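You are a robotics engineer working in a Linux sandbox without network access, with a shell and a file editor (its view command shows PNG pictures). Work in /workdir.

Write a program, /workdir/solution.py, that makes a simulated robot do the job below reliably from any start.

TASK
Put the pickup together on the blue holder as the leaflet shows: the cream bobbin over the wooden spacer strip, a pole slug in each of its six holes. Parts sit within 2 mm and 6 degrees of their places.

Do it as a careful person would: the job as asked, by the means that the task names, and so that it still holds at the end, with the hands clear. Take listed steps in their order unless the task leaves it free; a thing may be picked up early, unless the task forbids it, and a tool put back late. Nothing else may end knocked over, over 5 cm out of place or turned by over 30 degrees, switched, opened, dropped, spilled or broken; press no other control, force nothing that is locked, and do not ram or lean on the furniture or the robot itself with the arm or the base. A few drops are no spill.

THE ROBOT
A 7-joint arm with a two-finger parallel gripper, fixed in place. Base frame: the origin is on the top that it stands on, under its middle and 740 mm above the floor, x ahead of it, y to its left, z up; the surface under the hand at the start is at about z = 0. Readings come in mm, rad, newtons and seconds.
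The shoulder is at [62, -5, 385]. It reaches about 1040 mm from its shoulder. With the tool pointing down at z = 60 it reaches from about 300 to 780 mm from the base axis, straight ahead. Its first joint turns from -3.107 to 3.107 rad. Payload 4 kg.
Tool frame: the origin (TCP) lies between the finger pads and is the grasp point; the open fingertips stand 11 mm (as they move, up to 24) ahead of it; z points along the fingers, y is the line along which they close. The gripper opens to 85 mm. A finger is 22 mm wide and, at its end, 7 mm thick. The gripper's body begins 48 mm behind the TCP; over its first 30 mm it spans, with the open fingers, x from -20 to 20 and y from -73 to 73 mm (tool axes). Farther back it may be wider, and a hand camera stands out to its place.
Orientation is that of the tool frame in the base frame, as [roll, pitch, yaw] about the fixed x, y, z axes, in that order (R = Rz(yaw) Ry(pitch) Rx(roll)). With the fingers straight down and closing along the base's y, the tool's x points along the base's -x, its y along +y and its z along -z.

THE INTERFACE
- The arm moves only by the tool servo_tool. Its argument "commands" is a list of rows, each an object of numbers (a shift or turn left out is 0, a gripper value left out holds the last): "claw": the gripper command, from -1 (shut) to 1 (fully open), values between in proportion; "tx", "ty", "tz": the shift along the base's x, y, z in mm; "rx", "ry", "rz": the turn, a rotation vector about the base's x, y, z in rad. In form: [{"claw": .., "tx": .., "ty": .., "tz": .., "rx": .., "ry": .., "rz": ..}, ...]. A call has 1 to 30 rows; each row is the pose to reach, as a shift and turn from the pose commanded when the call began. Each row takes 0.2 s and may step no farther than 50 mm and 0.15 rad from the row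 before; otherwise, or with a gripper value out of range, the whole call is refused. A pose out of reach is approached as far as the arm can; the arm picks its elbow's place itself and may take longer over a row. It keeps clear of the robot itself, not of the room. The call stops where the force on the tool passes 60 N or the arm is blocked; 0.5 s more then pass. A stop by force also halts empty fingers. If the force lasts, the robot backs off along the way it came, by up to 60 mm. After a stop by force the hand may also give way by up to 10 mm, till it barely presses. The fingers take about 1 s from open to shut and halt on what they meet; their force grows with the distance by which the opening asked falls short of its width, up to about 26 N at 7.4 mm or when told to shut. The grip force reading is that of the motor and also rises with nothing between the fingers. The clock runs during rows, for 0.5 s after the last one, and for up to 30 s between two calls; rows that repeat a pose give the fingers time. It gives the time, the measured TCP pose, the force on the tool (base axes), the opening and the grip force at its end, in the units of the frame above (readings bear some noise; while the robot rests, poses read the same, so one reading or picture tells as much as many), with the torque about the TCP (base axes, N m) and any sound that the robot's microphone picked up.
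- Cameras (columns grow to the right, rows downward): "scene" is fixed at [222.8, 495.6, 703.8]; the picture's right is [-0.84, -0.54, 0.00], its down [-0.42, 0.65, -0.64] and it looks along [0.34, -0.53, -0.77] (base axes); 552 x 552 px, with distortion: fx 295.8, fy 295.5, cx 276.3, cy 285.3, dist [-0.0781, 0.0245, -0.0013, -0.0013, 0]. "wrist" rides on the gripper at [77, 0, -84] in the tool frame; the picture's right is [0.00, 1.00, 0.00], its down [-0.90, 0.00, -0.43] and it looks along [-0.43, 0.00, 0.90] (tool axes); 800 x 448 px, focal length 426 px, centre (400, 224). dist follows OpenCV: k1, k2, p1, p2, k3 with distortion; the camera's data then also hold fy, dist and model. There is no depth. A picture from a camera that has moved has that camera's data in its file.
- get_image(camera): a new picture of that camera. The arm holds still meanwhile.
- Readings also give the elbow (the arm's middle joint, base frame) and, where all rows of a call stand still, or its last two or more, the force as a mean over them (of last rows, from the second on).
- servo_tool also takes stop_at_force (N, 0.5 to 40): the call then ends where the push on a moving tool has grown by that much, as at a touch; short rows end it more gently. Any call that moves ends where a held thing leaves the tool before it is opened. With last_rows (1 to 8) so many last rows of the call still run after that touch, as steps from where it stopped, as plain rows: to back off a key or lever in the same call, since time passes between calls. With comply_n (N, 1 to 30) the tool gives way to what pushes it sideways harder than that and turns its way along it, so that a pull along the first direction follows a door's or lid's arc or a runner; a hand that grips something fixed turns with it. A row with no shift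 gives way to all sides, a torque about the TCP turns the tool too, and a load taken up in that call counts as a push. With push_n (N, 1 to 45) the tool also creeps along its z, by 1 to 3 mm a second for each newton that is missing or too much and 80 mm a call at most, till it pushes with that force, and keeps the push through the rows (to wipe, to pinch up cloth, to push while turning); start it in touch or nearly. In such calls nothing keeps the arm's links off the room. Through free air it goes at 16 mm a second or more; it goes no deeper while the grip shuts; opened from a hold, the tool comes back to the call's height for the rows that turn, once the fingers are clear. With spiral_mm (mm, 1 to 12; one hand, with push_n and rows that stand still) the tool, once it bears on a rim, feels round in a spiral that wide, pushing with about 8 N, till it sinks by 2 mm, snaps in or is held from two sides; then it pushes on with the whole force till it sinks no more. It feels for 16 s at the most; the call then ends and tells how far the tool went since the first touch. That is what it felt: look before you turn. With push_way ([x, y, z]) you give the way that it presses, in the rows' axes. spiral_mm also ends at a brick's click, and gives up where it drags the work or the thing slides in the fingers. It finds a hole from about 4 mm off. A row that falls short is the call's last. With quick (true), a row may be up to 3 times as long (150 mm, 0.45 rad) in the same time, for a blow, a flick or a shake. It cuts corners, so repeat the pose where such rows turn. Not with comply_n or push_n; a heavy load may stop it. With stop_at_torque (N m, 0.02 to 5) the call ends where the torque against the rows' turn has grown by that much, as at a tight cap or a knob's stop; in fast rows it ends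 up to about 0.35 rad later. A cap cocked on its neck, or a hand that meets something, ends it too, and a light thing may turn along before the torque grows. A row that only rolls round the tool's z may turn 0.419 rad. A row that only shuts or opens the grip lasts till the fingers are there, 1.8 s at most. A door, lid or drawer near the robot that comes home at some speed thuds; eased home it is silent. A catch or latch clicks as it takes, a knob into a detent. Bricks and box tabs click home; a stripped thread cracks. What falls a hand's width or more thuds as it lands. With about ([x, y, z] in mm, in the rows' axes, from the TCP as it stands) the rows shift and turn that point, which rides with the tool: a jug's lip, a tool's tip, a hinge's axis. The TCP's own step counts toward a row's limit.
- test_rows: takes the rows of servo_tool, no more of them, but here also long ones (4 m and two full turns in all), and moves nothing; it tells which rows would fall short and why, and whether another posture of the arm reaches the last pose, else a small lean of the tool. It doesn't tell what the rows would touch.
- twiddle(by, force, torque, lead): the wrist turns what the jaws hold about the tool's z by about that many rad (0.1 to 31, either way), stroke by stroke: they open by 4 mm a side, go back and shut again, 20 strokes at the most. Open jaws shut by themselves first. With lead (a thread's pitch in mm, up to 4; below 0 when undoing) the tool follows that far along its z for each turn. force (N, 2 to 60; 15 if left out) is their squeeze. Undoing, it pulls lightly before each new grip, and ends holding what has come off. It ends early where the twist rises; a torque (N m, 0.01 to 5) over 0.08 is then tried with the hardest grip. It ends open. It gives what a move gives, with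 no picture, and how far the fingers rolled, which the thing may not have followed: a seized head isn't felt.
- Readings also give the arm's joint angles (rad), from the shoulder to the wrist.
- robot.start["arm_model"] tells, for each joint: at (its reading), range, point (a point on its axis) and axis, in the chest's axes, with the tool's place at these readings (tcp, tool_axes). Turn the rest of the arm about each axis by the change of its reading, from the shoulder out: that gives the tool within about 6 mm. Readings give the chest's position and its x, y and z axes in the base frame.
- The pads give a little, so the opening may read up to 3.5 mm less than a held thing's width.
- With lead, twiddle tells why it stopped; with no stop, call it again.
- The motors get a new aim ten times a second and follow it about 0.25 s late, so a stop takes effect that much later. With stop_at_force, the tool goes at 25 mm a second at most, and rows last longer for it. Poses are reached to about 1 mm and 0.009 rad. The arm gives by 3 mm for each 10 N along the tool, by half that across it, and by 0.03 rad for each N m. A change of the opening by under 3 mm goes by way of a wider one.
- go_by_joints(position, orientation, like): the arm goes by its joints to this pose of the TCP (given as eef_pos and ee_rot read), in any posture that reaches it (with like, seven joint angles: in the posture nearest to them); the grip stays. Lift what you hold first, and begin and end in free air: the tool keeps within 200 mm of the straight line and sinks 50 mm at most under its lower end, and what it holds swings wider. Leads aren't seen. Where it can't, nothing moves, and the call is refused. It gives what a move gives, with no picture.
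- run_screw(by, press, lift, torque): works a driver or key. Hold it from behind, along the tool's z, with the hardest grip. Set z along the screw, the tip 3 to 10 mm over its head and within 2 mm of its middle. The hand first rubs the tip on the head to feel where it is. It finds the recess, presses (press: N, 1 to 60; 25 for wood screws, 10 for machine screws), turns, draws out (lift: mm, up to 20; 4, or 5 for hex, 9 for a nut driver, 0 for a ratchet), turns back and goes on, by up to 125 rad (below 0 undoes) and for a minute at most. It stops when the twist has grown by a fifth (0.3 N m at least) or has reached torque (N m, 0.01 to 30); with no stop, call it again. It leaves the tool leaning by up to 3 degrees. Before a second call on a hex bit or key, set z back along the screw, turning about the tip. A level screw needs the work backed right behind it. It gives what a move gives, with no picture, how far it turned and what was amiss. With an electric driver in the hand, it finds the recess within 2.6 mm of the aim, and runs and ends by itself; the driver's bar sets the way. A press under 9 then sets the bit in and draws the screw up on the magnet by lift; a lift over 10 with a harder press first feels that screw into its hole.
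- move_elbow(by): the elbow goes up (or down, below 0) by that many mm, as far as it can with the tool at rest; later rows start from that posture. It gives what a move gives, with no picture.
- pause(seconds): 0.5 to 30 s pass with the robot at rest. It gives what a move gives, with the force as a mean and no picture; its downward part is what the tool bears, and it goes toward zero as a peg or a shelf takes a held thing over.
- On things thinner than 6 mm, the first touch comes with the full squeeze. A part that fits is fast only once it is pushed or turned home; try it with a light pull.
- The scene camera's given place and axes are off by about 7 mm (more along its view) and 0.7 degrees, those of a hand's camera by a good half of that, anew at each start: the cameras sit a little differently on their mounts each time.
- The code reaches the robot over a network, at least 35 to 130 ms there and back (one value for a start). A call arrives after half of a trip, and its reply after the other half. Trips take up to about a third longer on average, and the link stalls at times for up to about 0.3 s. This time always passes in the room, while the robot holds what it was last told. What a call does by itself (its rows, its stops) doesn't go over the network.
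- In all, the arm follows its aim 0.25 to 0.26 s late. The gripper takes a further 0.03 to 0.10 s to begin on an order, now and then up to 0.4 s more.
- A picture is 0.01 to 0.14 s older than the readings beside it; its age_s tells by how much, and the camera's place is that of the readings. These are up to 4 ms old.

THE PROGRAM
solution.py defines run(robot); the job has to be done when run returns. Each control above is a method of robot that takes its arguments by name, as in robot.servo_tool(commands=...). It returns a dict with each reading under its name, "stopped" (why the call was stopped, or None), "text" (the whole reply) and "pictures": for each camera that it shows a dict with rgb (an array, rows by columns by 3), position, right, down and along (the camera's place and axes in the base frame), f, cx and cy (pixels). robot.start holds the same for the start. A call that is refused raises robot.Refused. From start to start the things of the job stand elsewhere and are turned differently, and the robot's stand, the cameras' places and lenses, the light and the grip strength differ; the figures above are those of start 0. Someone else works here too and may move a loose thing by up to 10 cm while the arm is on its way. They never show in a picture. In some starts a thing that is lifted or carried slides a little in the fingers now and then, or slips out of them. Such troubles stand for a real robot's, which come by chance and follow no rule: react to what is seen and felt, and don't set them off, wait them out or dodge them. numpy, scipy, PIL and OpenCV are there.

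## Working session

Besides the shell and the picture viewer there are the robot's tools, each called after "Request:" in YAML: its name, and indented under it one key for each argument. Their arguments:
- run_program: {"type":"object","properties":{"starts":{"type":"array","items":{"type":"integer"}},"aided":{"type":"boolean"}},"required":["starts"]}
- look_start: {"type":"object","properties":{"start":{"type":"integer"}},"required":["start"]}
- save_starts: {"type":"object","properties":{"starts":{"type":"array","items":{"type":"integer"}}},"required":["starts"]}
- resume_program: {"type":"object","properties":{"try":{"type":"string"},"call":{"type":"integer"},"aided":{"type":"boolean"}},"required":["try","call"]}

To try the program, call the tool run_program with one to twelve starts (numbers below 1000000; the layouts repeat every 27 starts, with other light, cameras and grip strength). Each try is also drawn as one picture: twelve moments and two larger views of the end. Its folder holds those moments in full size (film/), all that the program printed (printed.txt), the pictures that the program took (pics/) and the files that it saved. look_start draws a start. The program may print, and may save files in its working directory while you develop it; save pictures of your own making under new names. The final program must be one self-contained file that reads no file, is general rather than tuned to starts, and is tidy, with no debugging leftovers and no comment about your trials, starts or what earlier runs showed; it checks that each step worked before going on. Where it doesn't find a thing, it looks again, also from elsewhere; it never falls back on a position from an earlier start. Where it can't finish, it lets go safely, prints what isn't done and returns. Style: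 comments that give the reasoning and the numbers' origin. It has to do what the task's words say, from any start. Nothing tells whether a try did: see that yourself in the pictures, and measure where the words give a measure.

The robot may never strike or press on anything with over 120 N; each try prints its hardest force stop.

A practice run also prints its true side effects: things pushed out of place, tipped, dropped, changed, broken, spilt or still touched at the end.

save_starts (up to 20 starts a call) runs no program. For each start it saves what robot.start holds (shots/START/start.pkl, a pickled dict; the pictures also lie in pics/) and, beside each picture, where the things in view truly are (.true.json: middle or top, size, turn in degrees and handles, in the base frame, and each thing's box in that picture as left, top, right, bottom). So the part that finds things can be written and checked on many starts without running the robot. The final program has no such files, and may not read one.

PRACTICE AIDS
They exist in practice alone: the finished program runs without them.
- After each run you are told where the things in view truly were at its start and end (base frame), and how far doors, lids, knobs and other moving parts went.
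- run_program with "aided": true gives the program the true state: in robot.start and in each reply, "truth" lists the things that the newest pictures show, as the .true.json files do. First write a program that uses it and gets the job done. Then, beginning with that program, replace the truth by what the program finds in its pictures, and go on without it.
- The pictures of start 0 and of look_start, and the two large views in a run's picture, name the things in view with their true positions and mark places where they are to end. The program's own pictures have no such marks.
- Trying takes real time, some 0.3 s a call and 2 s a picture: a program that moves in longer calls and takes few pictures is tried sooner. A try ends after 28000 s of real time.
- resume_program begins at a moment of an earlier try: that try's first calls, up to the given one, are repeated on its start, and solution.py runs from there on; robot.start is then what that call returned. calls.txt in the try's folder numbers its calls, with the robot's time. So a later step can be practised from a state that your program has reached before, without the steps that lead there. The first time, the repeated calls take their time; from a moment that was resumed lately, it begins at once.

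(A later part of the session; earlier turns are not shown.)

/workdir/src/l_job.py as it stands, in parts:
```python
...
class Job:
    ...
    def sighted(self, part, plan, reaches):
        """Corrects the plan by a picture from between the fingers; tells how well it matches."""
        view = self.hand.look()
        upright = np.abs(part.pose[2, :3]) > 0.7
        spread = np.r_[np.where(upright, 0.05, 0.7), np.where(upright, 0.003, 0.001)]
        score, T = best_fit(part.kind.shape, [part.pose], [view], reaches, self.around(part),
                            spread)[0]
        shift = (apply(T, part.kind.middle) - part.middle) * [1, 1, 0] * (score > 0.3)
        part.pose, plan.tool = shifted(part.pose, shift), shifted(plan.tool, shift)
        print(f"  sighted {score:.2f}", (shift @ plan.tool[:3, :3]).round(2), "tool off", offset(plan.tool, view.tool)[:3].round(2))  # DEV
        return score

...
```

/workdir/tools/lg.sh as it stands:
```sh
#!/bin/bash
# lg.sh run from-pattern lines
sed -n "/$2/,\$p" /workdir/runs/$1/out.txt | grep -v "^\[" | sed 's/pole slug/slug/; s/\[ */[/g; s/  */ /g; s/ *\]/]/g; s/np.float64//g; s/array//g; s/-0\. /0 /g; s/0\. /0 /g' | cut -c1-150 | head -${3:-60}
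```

```bash
cd /workdir; F() { grep -v "elbow\|base 0" | sed 's/ lift [0-9.]* \[.*//; s/ | .* T:/ T:/; s/tool off/off/'; }; for r in 1 3; do tools/lg.sh 027_start$r "== baseplate" 300 | F | sed '/== spacer/,$d' | grep -v "in hand" | head -26; echo; done; tools/lg.sh 027_start22 "== magnet" 300 | F | head -12
```

```text
== baseplate call 57 t 67
 refit baseplate 0.55>0.56 moved [0.6 0.5 -0.2] lean 0.0 T:[-0.6 0.1 -0.] tilt 3
 drag [16.6 -6.9 0.] True
== baseplate call 73 t 138
 refit baseplate 0.56>0.52 moved [2.6 -0.1 -1.1] lean 3.5 T:[-0.6 1.2 1.1] tilt 4
 drag [16.6 -6.9 0.] True
== baseplate call 89 t 178
 refit baseplate 0.52>0.05 moved [3.2 0.3 -1.3] lean 0.0 T:[-1.1 3.4 3.3] tilt 0
 search 5 [(([669., 487., 7.]), (0.38))]
 refit baseplate 0.38>0.35 moved [-0.4 -0.1 -0.5] lean 0.0 T:[-0.8 -0.3 -0.7] tilt 0
 plan cost 3.71 goal 0.0 w 37.8 open 46.8 tip [-3.4 0 12.3] lift 0.0 lean 25
 sighted 0.59 [-0.2 0.86 0.09] off [-9.6 0.24 -19.86]
 sighted 0.42 [0.3 -0.3 -0.14] off [-0.07 0.14 -0.09]
 shut 12.2 [0.4, 0.2, 2.1]
 grip 6.5 for 37.8
baseplate: the fingers didn't get it
== baseplate call 138 t 283
 refit baseplate 0.35>0.19 moved [1.8 0.9 -2.8] lean 7.2 T:[0.4 6.7 -1.1] tilt 4
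 search 5 []
 search 18 [(([671., 495., 6.]), (0.52))]
 refit baseplate 0.52>0.59 moved [-0.3 -0.3 -0.9] lean 3.5 T:[-0.5 0 -0.3] tilt 4
 plan cost 4.26 goal 0.0 w 37.8 open 46.8 tip [-21. 0 12.3] lift 0.0 lean 25
 sighted 0.44 [0.09 -0.48 -0.01] off [-10.86 1.15 -17.19]
 sighted 0.49 [0.11 0.42 -0.08] off [-0.17 0.22 -0.08]
 shut 37.4 [0.3, -0.3, 0.2]
 grip 37.4 for 37.8

== baseplate call 57 t 71
 refit baseplate 0.71>0.67 moved [-0.1 0.1 0.1] lean 0.0 T:[0 0.1 0.4] tilt 0
 plan cost 0.68 goal 0.0 w 37.8 open 46.8 tip [0 0 2.] lift 0.0 lean 0
 sighted 0.60 [-0.36 -0.09 0.] off [0.56 0.13 -24.34]
 sighted 0.56 [0.2 -0.19 0.] off [-0.02 -0.16 0.87]
 shut 37.9 [-0.9, -0.7, 0.4]
 grip 29.3 for 37.8
baseplate: the fingers didn't get it
 STOP 74 servo_tool stopped in row 2: the held thing left the tool; the commanded pose is now the measured one [638. 444. 77.]
baseplate: stopped in row 2: the held thing left the tool; the commanded pose is now the measured one
== baseplate call 78 t 123
 refit baseplate 0.67>0.65 moved [-0.1 4.9 -13.6] lean 0.0 T:[-0.1 -0.2 0.4] tilt 0
 plan cost 1.10 goal 0.0 w 37.8 open 46.8 tip [12. 0 2.] lift 0.0 lean 0
 sighted 0.62 [0.11 -0.21 0.] off [-1.34 1.08 -24.77]
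 sighted 0.57 [-0.21 0.15 0.] off [0.37 -0.19 -0.38]
 shut 37.5 [-0.5, 0.2, 0.0]
 grip 37.5 for 37.8
 put (0, 0) [-0.46 -0.14 0.05] True
== baseplate call 108 t 162
 refit baseplate 0.65>0.69 moved [-0.1 0.1 0.1] lean 0.0 T:[0.3 0.4 0.4] tilt 0
 miss [0.26 0.29 0.] [0 0 -0.4]

== magnet call 139 t 187
 refit magnet 0.78>0.80 moved [0.1 0 -0.3] lean 0.0 T:[-0.1 0.2 -0.] tilt 180
 plan cost 3.41 goal 0.0 w 12.0 open 18.0 tip [13.1 0 4.2] lift 3.5 lean 16
 sighted 0.74 [-0.06 -0.3 0.02] off [-2.07 -0.04 -8.58]
 sighted 0.64 [0.11 0.06 -0.03] off [-0.13 -0.36 0.15]
 shut 0.1 [0.3, -1.0, 3.2]
 STOP 157 servo_tool stopped in row 2: the held thing left the tool; the commanded pose is now the measured one [695. 287. 34.]
 grip 0.1 for 12.0
magnet: the fingers didn't get it
== magnet call 158 t 212
 refit magnet 0.80>0.78 moved [-0.3 3. -0.] lean 0.0 T:[-0.3 -0.4 0.] tilt 180
 plan cost 4.14 goal 0.0 w 12.0 open 21.0 tip [13.1 0 4.2] lift 3.5 lean 16
```

```bash
cd /workdir; wc -l src/*.py; ls tools runs | head -100
```

```text
    84 src/a_geom.py
   143 src/b_shape.py
   132 src/c_view.py
    53 src/d_fit.py
   193 src/e_hand.py
   120 src/f_parts.py
   142 src/g_bench.py
   145 src/h_holder.py
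   153 src/i_terrain.py
   382 src/j_search.py
   296 src/k_plan.py
   395 src/l_job.py
  2238 total
runs:
002_start1
004_start4
005_start4
006_start4
007_start5
008_start5
009_start5
010_start5
011_start5
012_start0
012_start3
012_start4
013_start1
013_start12
013_start4
014_start3
015_start3
016_start30
016_start57
017_start30
018_start30
019_start30
020_start30
021_start0
021_start22
021_start23
021_start5
022_start0
022_start30
023_start0
024_start0
024_start1
024_start12
024_start2
024_start21
024_start30
025_start0
025_start10
025_start11
025_start21
025_start23
025_start26
025_start4
025_start6
025_start7
026_start7
027_start1
027_start15
027_start19
027_start22
027_start3
027_start4
027_start5
027_start8
027_start9

tools:
dataset_run.py
det.py
det2.py
dev_run.py
devlib.py
ds.py
ed.py
geo0.py
geo1.py
lg.sh
lib.py
mk.sh
montage.py
phys1.py
see.py
slug_run.py
spy.py
steer_run.py
survey_run.py
t_run.py
```

```bash
cd /workdir; cat src/l_job.py
```

```text
# ---------------------------------------------------------------------------------------------
# The job.
# ---------------------------------------------------------------------------------------------

# Where to aim beside a seat, try by try, along the tool's x and y. A part goes in from 0.7 mm
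# off; the fingers centre it in y, so that x is the less sure.
PECKS = ((0, 0), (0, 0), (0.7, 0), (-0.7, 0), (0, 0.7), (0, -0.7), (1.4, 0), (-1.4, 0))


class Job:
    def __init__(self, robot):
        self.scene = robot.start["pictures"]["scene"]
        self.bench = Bench(robot)
        self.hand = self.bench.hand
        self.terrain = None
        self.parts = []
        self.ghosts = []       # what looked like a part from afar, but not from close by
        self.failed = []       # tool poses from which a part couldn't be taken
        self.carried = None    # the part in the fingers
        self.held = None       # its pose in the tool's frame
        self.lost = None       # where a part has gone missing
        self.searches = 0      # of the whole bench, in vain
        self.pickup_views = []

    # ----- looking -----

    def explore(self):
        bench = self.bench
        bench.holder = find_holder(bench, self.scene)
        bench.tall += [(BACK, bench.holder), (ANY_EASEL, bench.holder)]
        views = measure_holder(bench) + survey(bench)
        calibrate_on_holder(bench, views, (3, 2, 1.5, 1.5))
        self.terrain = Terrain(bench.holder, views)
        bench.tall[-1] = self.terrain.easel() or bench.tall[-1]
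        for kind in (BASEPLATE, BLACK, WHITE, SPACER, MAGNET, SLUG):
            self.take_stock(kind, views)

    def take_stock(self, kind, views):
        """Lists the missing parts of a kind that the views seem to show, and gives them."""
        missing = (6 if kind is SLUG else 1) - sum(part.kind is kind for part in self.parts)
        known = self.parts + [ghost for ghost in self.ghosts if ghost.kind is kind]
        if missing <= 0:
            return []
        found = (find_slugs(self.terrain, views, known)[:missing] if kind is SLUG
                 else list(filter(None, [find_part(self.terrain, kind, views, known)])))
        self.parts += found
        return found

    def around(self, part):
        return self.terrain.around(part.pose, [p for p in self.parts if p is not part])

    def open_hand(self, width=OPEN):
        """Sets the empty fingers to a width, high enough for their tips to touch nothing."""
        hand = self.hand
        if abs(hand.width - width) > 1.5:
            tips = self.bench.fingertips(hand.pose, width)[:, 2].min()
            rise = CRUISE - min(tips, self.bench.lowest(hand.pose))
            if rise > 3:
                self.bench.travel(shifted(hand.pose, rise * UP), 0)
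            hand.grip(width)

    def close_views(self, part):
        """Pictures of a part from above, and aslant from both of its long sides."""
        self.open_hand()
        along = yaw_and_tilt(self.hand.pose)[0]
        if part.kind is not SLUG:
            along = heading(part.pose) + np.pi * (np.cos(heading(part.pose) - along) < 0)
        views = [self.bench.look_at(part.middle, 175, slanted(along + direction, slant))
                 for direction, slant in ((1.1, 0.5), (0, 0.1), (-1.1, 0.5))]
        return [view for view in views if view]

    def track(self, base, views, others=()):
        """Measures the part that the next one goes on: the pickup has play on its pins."""
        seated = [part for part in self.parts if part.seated]
        others = [*others, *(part.solid for part in seated if part is not base)]
        shape, spread = base.kind.shape, [0.7, 0.7, 0.02, 2e-4, 2e-4, 0.01]
        score, now = best_fit(shape, [base.pose], views, (6, 4, 3, 2, 1.5, 1.5), others, spread)[0]
        if score < 0.5:
            starts = [now] + [base.pose @ pose([x, y, 0]) for x in (-1, 0, 1) for y in (-1, 0, 1)]
            score, now = best_fit(shape, starts, views, (3, 2, 1.5, 1.5), others, spread)[0]
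        print(f"  base {score:.2f}", f6(offset(base.pose, now)))  # DEV
        if score < 0.2:
            raise Setback(f"the {base.kind.name} isn't seen where it was")
        before = base.pose
        for part in {base, *seated}:
            part.pose = nudge(now, offset(before, part.pose))
        self.terrain.build_ground(self.parts)

    def locate(self, part, base):
        """Measures a part from close by. If it isn't there, it is struck off the list."""
        views = self.close_views(part)
        if np.linalg.norm((part.middle - base.middle)[:2]) < 40:
            self.track(base, views, [part.solid])
            self.pickup_views = views
        refit = refit_slug if part.kind is SLUG else refit_part
        found = refit(self.terrain, part, views, self.around(part))
        print(f"  refit {part.kind.name} {part.score:.2f}>{found.score:.2f} moved",  # DEV
              offset(part.pose, found.pose)[:3].round(1), f"lean {np.degrees(lean(found.pose)):.1f}", dev_true(self, found))  # DEV
        if len(views) < 2 or found.score < part.kind.least:
            self.parts.remove(part)
            return False
        part.pose, part.score = found.pose, found.score
        self.terrain.carve(views, part.middle, 75)
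        return True

    def search(self, kind, base, views):
        """Looks for missing parts in new pictures; gives the first that close ones bear out."""
        self.terrain.carve(views, base.middle, 700)
        for _ in range(3):
            found = self.take_stock(kind, views)
            print("  search", len(views), [(p.middle.round(), round(p.score, 2)) for p in found])  # DEV
            if not found:
                break
            if self.locate(found[0], base):
                return found[0]
            self.ghosts.append(found[0])
            self.parts = [part for part in self.parts if part not in found]
        return None

    def fetch(self, kind, base, last):
        """A loose part of the kind, newly measured: the one last handled, if it is there."""
        bench = self.bench
        while True:
            if self.lost is not None:
                place, self.lost = self.lost * [1, 1, 0], None
                self.open_hand()
                part = self.search(kind, base, look_round(bench, place, 70))
                if part:
                    return part
            loose = [part for part in self.parts if part.kind is kind and not part.seated]
            if not loose:
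                break
            part = max(loose, key=lambda p: (p is last) + p.score - 0.3 * p.lies - 0.4 * p.troubles)
            if self.locate(part, base):
                return part
            self.lost = part.middle
        self.open_hand()
        for wide in (False, True):
            part = self.search(kind, base, survey(bench, wide))
            if part:
                return part
        self.ghosts.clear()
        self.searches += 1
        raise Setback("it wasn't found")

    # ----- handling -----

    def steer(self, T, rounds):
        """Brings the tool over T, as the camera's data tell its place; tells of a touch.

        Each call ends with its own scatter of 0.25 mm, so that the misses are averaged rather
        than chased. The arm ignores very short moves; each correction goes with a step down.
        """
        hand = self.hand
        for count in range(1, rounds + 1):
            if count > 1:
                hand.look()
            if hand.feel([*(T[:2, 3] - hand.pose[:2, 3]) / count, -1], 2):
                return True
        return False

    def sighted(self, part, plan, reaches):
        """Corrects the plan by a picture from between the fingers; tells how well it matches."""
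        view = self.hand.look()
        upright = np.abs(part.pose[2, :3]) > 0.7
        spread = np.r_[np.where(upright, 0.05, 0.7), np.where(upright, 0.003, 0.001)]
        score, T = best_fit(part.kind.shape, [part.pose], [view], reaches, self.around(part),
                            spread)[0]
        shift = (apply(T, part.kind.middle) - part.middle) * [1, 1, 0] * (score > 0.3)
        part.pose, plan.tool = shifted(part.pose, shift), shifted(plan.tool, shift)
        print(f"  sighted {score:.2f}", (shift @ plan.tool[:3, :3]).round(2), "tool off", offset(plan.tool, view.tool)[:3].round(2))  # DEV
        return score

    def pick(self, part, plan):
        hand = self.hand
        self.open_hand(plan.opening)
        # The way down lies between the pads, and starts with the tips over the part.
        line = plan.tool[:3, 1]
        out = unit(UP - line[2] * line)
        top = apply(part.pose, part.kind.shape.skin)[:, 2].max()
        clear = (top + 7 - self.bench.fingertips(plan.tool, plan.opening)[:, 2].min()) / out[2]
        self.bench.travel(shifted(plan.tool, clear * out))
        self.failed.append(plan.tool)
        if self.sighted(part, plan, (3, 2, 1.5, 1.5)) < 0.4 * part.kind.least:
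            raise Setback("it isn't under the fingers")
        # To get under the middle of a lying slug, the pads go down till they touch the ground.
        # So they do by a thin part that leans, whose edges' heights are less sure.
        deeper = 2 * (part.lies or part.kind.size[2] < 5 and part.tilt > 0.03)
        if not self.steer(shifted(plan.tool, (clear - 1) * out), 2):
            hand.feel((plan.tool[2, 3] - deeper - hand.pose[2, 3]) / out[2] * out, 2)
        self.sighted(part, plan, (2, 1.5))
        if (hand.pose[:3, 3] - plan.tool[:3, 3]) @ out > 1.5:
            hand.go(shifted(hand.pose, clear * out), 15)
            raise Setback("the fingers met something beside it")
        # The fingers bring the part to their middle.
        self.carried, self.held = part, inv(hand.pose) @ plan.tool @ plan.held
        self.held[1, 3] = plan.held[1, 3]
        hand.grip(0)
        print(f"  shut {hand.width:.1f}", hand.reply["wrist_force"])  # DEV
        self.terrain.clear(part)
        hand.go(shifted(hand.pose, (clear + 5) * out), 10)
        print(f"  grip {hand.width:.1f} for {plan.width:.1f}")  # DEV
        if not self.holding(plan):
            self.carried = part if hand.width > 0.6 else None
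            raise Setback("the fingers didn't get it")
        self.failed.pop()
        part.troubles, part.placed = 0, False

    def holding(self, plan):
        """The pads give, so that the opening may read up to 3.5 mm less than the part's width."""
        return max(plan.width - 4.5, 0.6) < self.hand.width < plan.width + 3

    def in_hand(self, view):
        """Measures where the part is between the fingers. It may have slid down in them."""
        shape, T = self.carried.kind.shape, view.tool @ self.held
        if self.carried.kind is SLUG:
            # It mirrors its surroundings too much for more; a slide along it does no harm.
            score, found = best_fit(shape, [T], [view], (2, 1.5), (),
                                    [0.15, 0.15, 0.05, 0.005, 0.005, 0.002])[0]
            better = 0  # DEV
            slid = found  # DEV
        else:
            spread = [0.7, 0.7, 0.2, 0.005, 0.005, 0.03]
            score, found = best_fit(shape, [T], [view], (4, 3, 2, 1.5, 1.5), (), spread)[0]
            spread[2:5] = 0.7, 0.03, 0.03
            starts = [shifted(T, -down * UP) for down in (0, 1.5, 3, 4.5, 6, 8)]
            better, slid = best_fit(shape, starts, [view], (4, 3, 2, 1.5, 1.5), (), spread)[0]
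            if better > score + 0.1:
                found = slid
        print(f"  in hand {score:.2f}", f6(offset(T, found)), f"| {better:.2f}", f6(offset(T, slid)), dev_true(self, Part(self.carried.kind, found, 0), view.tool))  # DEV
        self.held = inv(view.tool) @ found

    def aim(self, plan, base):
        """The tool's pose for the goal, from one picture of the part and of what it goes on."""
        if not self.holding(plan):
            raise Setback("it slipped out of the fingers")
        view = self.hand.look()
        self.in_hand(view)
        if plan.goal.seat:
            before = base.pose
            self.track(base, [view], [(self.carried.kind.shape, view.tool @ self.held)])
            plan.goal.pose = nudge(base.pose, offset(before, plan.goal.pose))
        return plan.goal.pose @ inv(self.held)

    def carry(self, T):
        """Takes the tool to T, with the part that it holds as high as the fingers would go."""
        hand = self.hand
        hanging = apply(hand.pose @ self.held, self.carried.kind.shape.skin)[:, 2].min()
        self.bench.travel(T, CRUISE + max(self.bench.lowest(hand.pose) - hanging, 0))

    def put(self, plan, base):
        """Carries the part to the plan's goal and lets go of it there."""
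        hand, goal, kind = self.hand, plan.goal, self.carried.kind
        entry = kind.entry if goal.seat else plan.lift
        self.carry(shifted(goal.pose @ inv(self.held), (entry + 13) * UP))
        T = self.aim(plan, base)
        for peck in PECKS:
            hand.go(shifted(T, (entry + 6) * UP), 10)
            T = self.aim(plan, base) @ pose([*peck, 0])
            # Down till the part meets its seat, or the fingers its neighbours.
            if not (goal.seat and self.steer(T, 3)):
                hand.feel((T[2, 3] + plan.lift - 1.8 - hand.pose[2, 3]) * UP)
            hand.look()
            high = hand.pose[2, 3] - T[2, 3]
            print("  put", peck, (hand.pose[:3, 3] - T[:3, 3]).round(2), hand.stopped is not None, f"lift {plan.lift:.1f}", hand.reply["wrist_force"])  # DEV
            if high < kind.drop + 0.3 or not goal.seat:
                self.carried.pose = (goal.pose if goal.seat else
                                     shifted(hand.pose @ self.held, -high * UP))
                self.carried.placed = goal.seat
                return self.let_go()
            # A touch higher up than anything stands shows that the part has slid down.
            if high > entry + 1:
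                self.held = inv(hand.pose) @ shifted(hand.pose @ self.held, (entry - high) * UP)
                T = shifted(T, (high - entry) * UP)
            hand.feel(3 * UP, 3, 20)
        raise Setback("it didn't go in")

    def let_go(self):
        hand, line = self.hand, self.hand.pose[:3, 1]
        hand.grip(hand.width + RELEASE)
        self.carried = None
        hand.go(shifted(hand.pose, 25 * unit(UP - line[2] * line)), 8)

    def drag(self, planner, shift):
        """Presses lightly on a part's top with the shut fingers, and draws it along."""
        hand, T = self.hand, planner.press(shift)
        print("  drag", shift.round(1), T is not None)  # DEV
        if T is None:
            raise Setback("the fingers have no room at it")
        self.open_hand(0)
        self.bench.travel(shifted(T, 7 * UP))
        if hand.feel(-20 * UP):
            hand.rub(shift)
            planner.part.pose = shifted(planner.part.pose, 0.8 * shift)
        hand.go(shifted(hand.pose, 25 * UP), 10)

    def recover(self, plan):
        """After a setback: puts back what is still in the fingers, and gets them clear."""
        hand, part = self.hand, self.carried
        if part and hand.width > 0.6:
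            try:
                self.carry(shifted(plan.tool, 12 * UP))
            except Setback as setback:
                print(f"{part.kind.name}: {setback}")
            hand.feel((BOARD_TOP - hand.pose[2, 3]) * UP, 2, 4)
            part.pose = hand.pose @ self.held
            self.failed.append(plan.tool)
        elif part:
            self.parts.remove(part)
            self.lost = hand.pose[:3, 3]
        if part:
            self.let_go()
        self.bench.travel(shifted(hand.pose, max(0, CRUISE - self.bench.lowest(hand.pose)) * UP), 0)

    # ----- the steps -----

    def fit_in(self, kind, base, seat):
        """Gets a part of a kind into a seat, which is given in the frame of the part under it."""
        part, plan, coaxed, self.searches = None, None, 0, 0
        for _ in range(16):
            try:
                print(f"== {kind.name} call {self.hand.robot.calls} t {self.hand.reply['clock']:.0f}")  # DEV
                part = self.fetch(kind, base, part)
                goal = base.pose @ seat
                miss = self.miss(part, goal)
                if self.sits(part, miss):
                    # It rests on level faces, which tells its height better than the pictures do.
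                    part.pose, part.seated = goal @ pose([*miss[:2], 0], rot_z(miss[5])), True
                    self.terrain.build_ground(self.parts)
                    return part
                planner = Planner(self.bench, self.terrain, part, self.parts, self.failed)
                if np.hypot(*miss[:2]) < 4 and miss[2] < 10 and coaxed < 2:
                    # The pads give by about 1 mm before the part follows.
                    coaxed += 1
                    self.drag(planner, goal[:3, :2] @ -(miss[:2] + unit(miss[:2])))
                    continue
                part.troubles += 1
                # A lying slug is stood up first, since its place in the pads' corners is unsure.
                spins = np.arange(4 * (not part.lies)) * np.pi / 2 if kind is SLUG else [0]
                plan = planner.plan([Goal(goal @ pose(turn=rot_z(spin)) @ turn, kind.drop, seat=True)
                                     for turn in kind.turns for spin in spins]
                                    + planner.stopovers())
                if plan is None:
                    # Drawn along on the pickup, it would take the other parts with it.
                    if self.terrain.read(self.terrain.ground, part.middle) > BOARD_TOP + 20:
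                        raise Setback("the fingers have no room at it")
                    self.drag(planner, planner.way_out())
                    continue
                print(f"  plan cost {plan.cost:.2f} goal {plan.goal.cost} w {plan.width:.1f} open {plan.opening:.1f} tip", apply(inv(plan.held), [0, 0, tip_ahead(plan.width)]).round(1), f"lift {plan.lift:.1f} lean {np.degrees(np.arccos(min(1, -plan.tool[2, 2]))):.0f}")  # DEV
                self.pick(part, plan)
                self.put(plan, base)
                coaxed = 0
            except Setback as setback:
                print(f"{kind.name}: {setback}")
                self.recover(plan)
                if part in self.parts and part.troubles > 2 and part.score < kind.least + 0.1:
                    self.parts.remove(part)
                    self.ghosts.append(part)
                if self.searches == 2:
                    break
        raise Setback(f"the {kind.name} couldn't be put in")

    def miss(self, part, goal):
        """The step from a seat to the part, whichever way round it lies."""
        T = min((part.pose @ turn for turn in part.kind.turns),
                key=lambda T: lean(T) if part.kind is SLUG else np.linalg.norm(offset(goal, T)[3:]))
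        if part.kind is SLUG:
            T = pose(T[:3, 3], swing(UP, T[:3, 2]) @ goal[:3, :3])
        if np.linalg.norm(offset(goal, T)[:3]) < 15: print("  miss", f6(offset(goal, T)))  # DEV
        return offset(goal, T)

    def sits(self, part, miss):
        """Whether a part is in its seat, within the task's 2 mm and 6 degrees.

        Lying on an end stop would pitch the magnet by 0.05 rad, and on a neighbour roll it by
        0.3 rad; its roll reads up to 0.09 rad where there is none.
        """
        roll = 0.17 if part.kind in (MAGNET, SPACER) else 0.07
        return (np.hypot(*miss[:2]) < 1.8 and -2.5 < miss[2] < 1.5
                and (np.abs(miss[3:]) < [roll, 0.03, 0.07]).all())

    def build(self):
        self.explore()
        print([(p.kind.name, round(float(p.score), 2)) for p in self.parts])  # DEV
        holder = Part(HOLDER_KIND, self.bench.holder, 1)
        plate = self.fit_in(BASEPLATE, holder, pose([0, 0, HOLDER_TOP]))
        spacer = self.fit_in(SPACER, plate, pose([0, PIN_Y, PLATE_TOP]))
        slot = (offset(plate.pose, spacer.pose)[1] - PIN_Y - 0.1) / 2
        self.fit_in(MAGNET, plate, pose([0, slot, PLATE_TOP]))
        self.fit_in(BLACK, plate, pose([0, -PIN_Y, PLATE_TOP + 4]))
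        cream = self.fit_in(WHITE, plate, pose([0, PIN_Y, PLATE_TOP + 4]))
        for x in HOLE_XS:
            self.fit_in(SLUG, cream, pose([x, 0, 0]))
```

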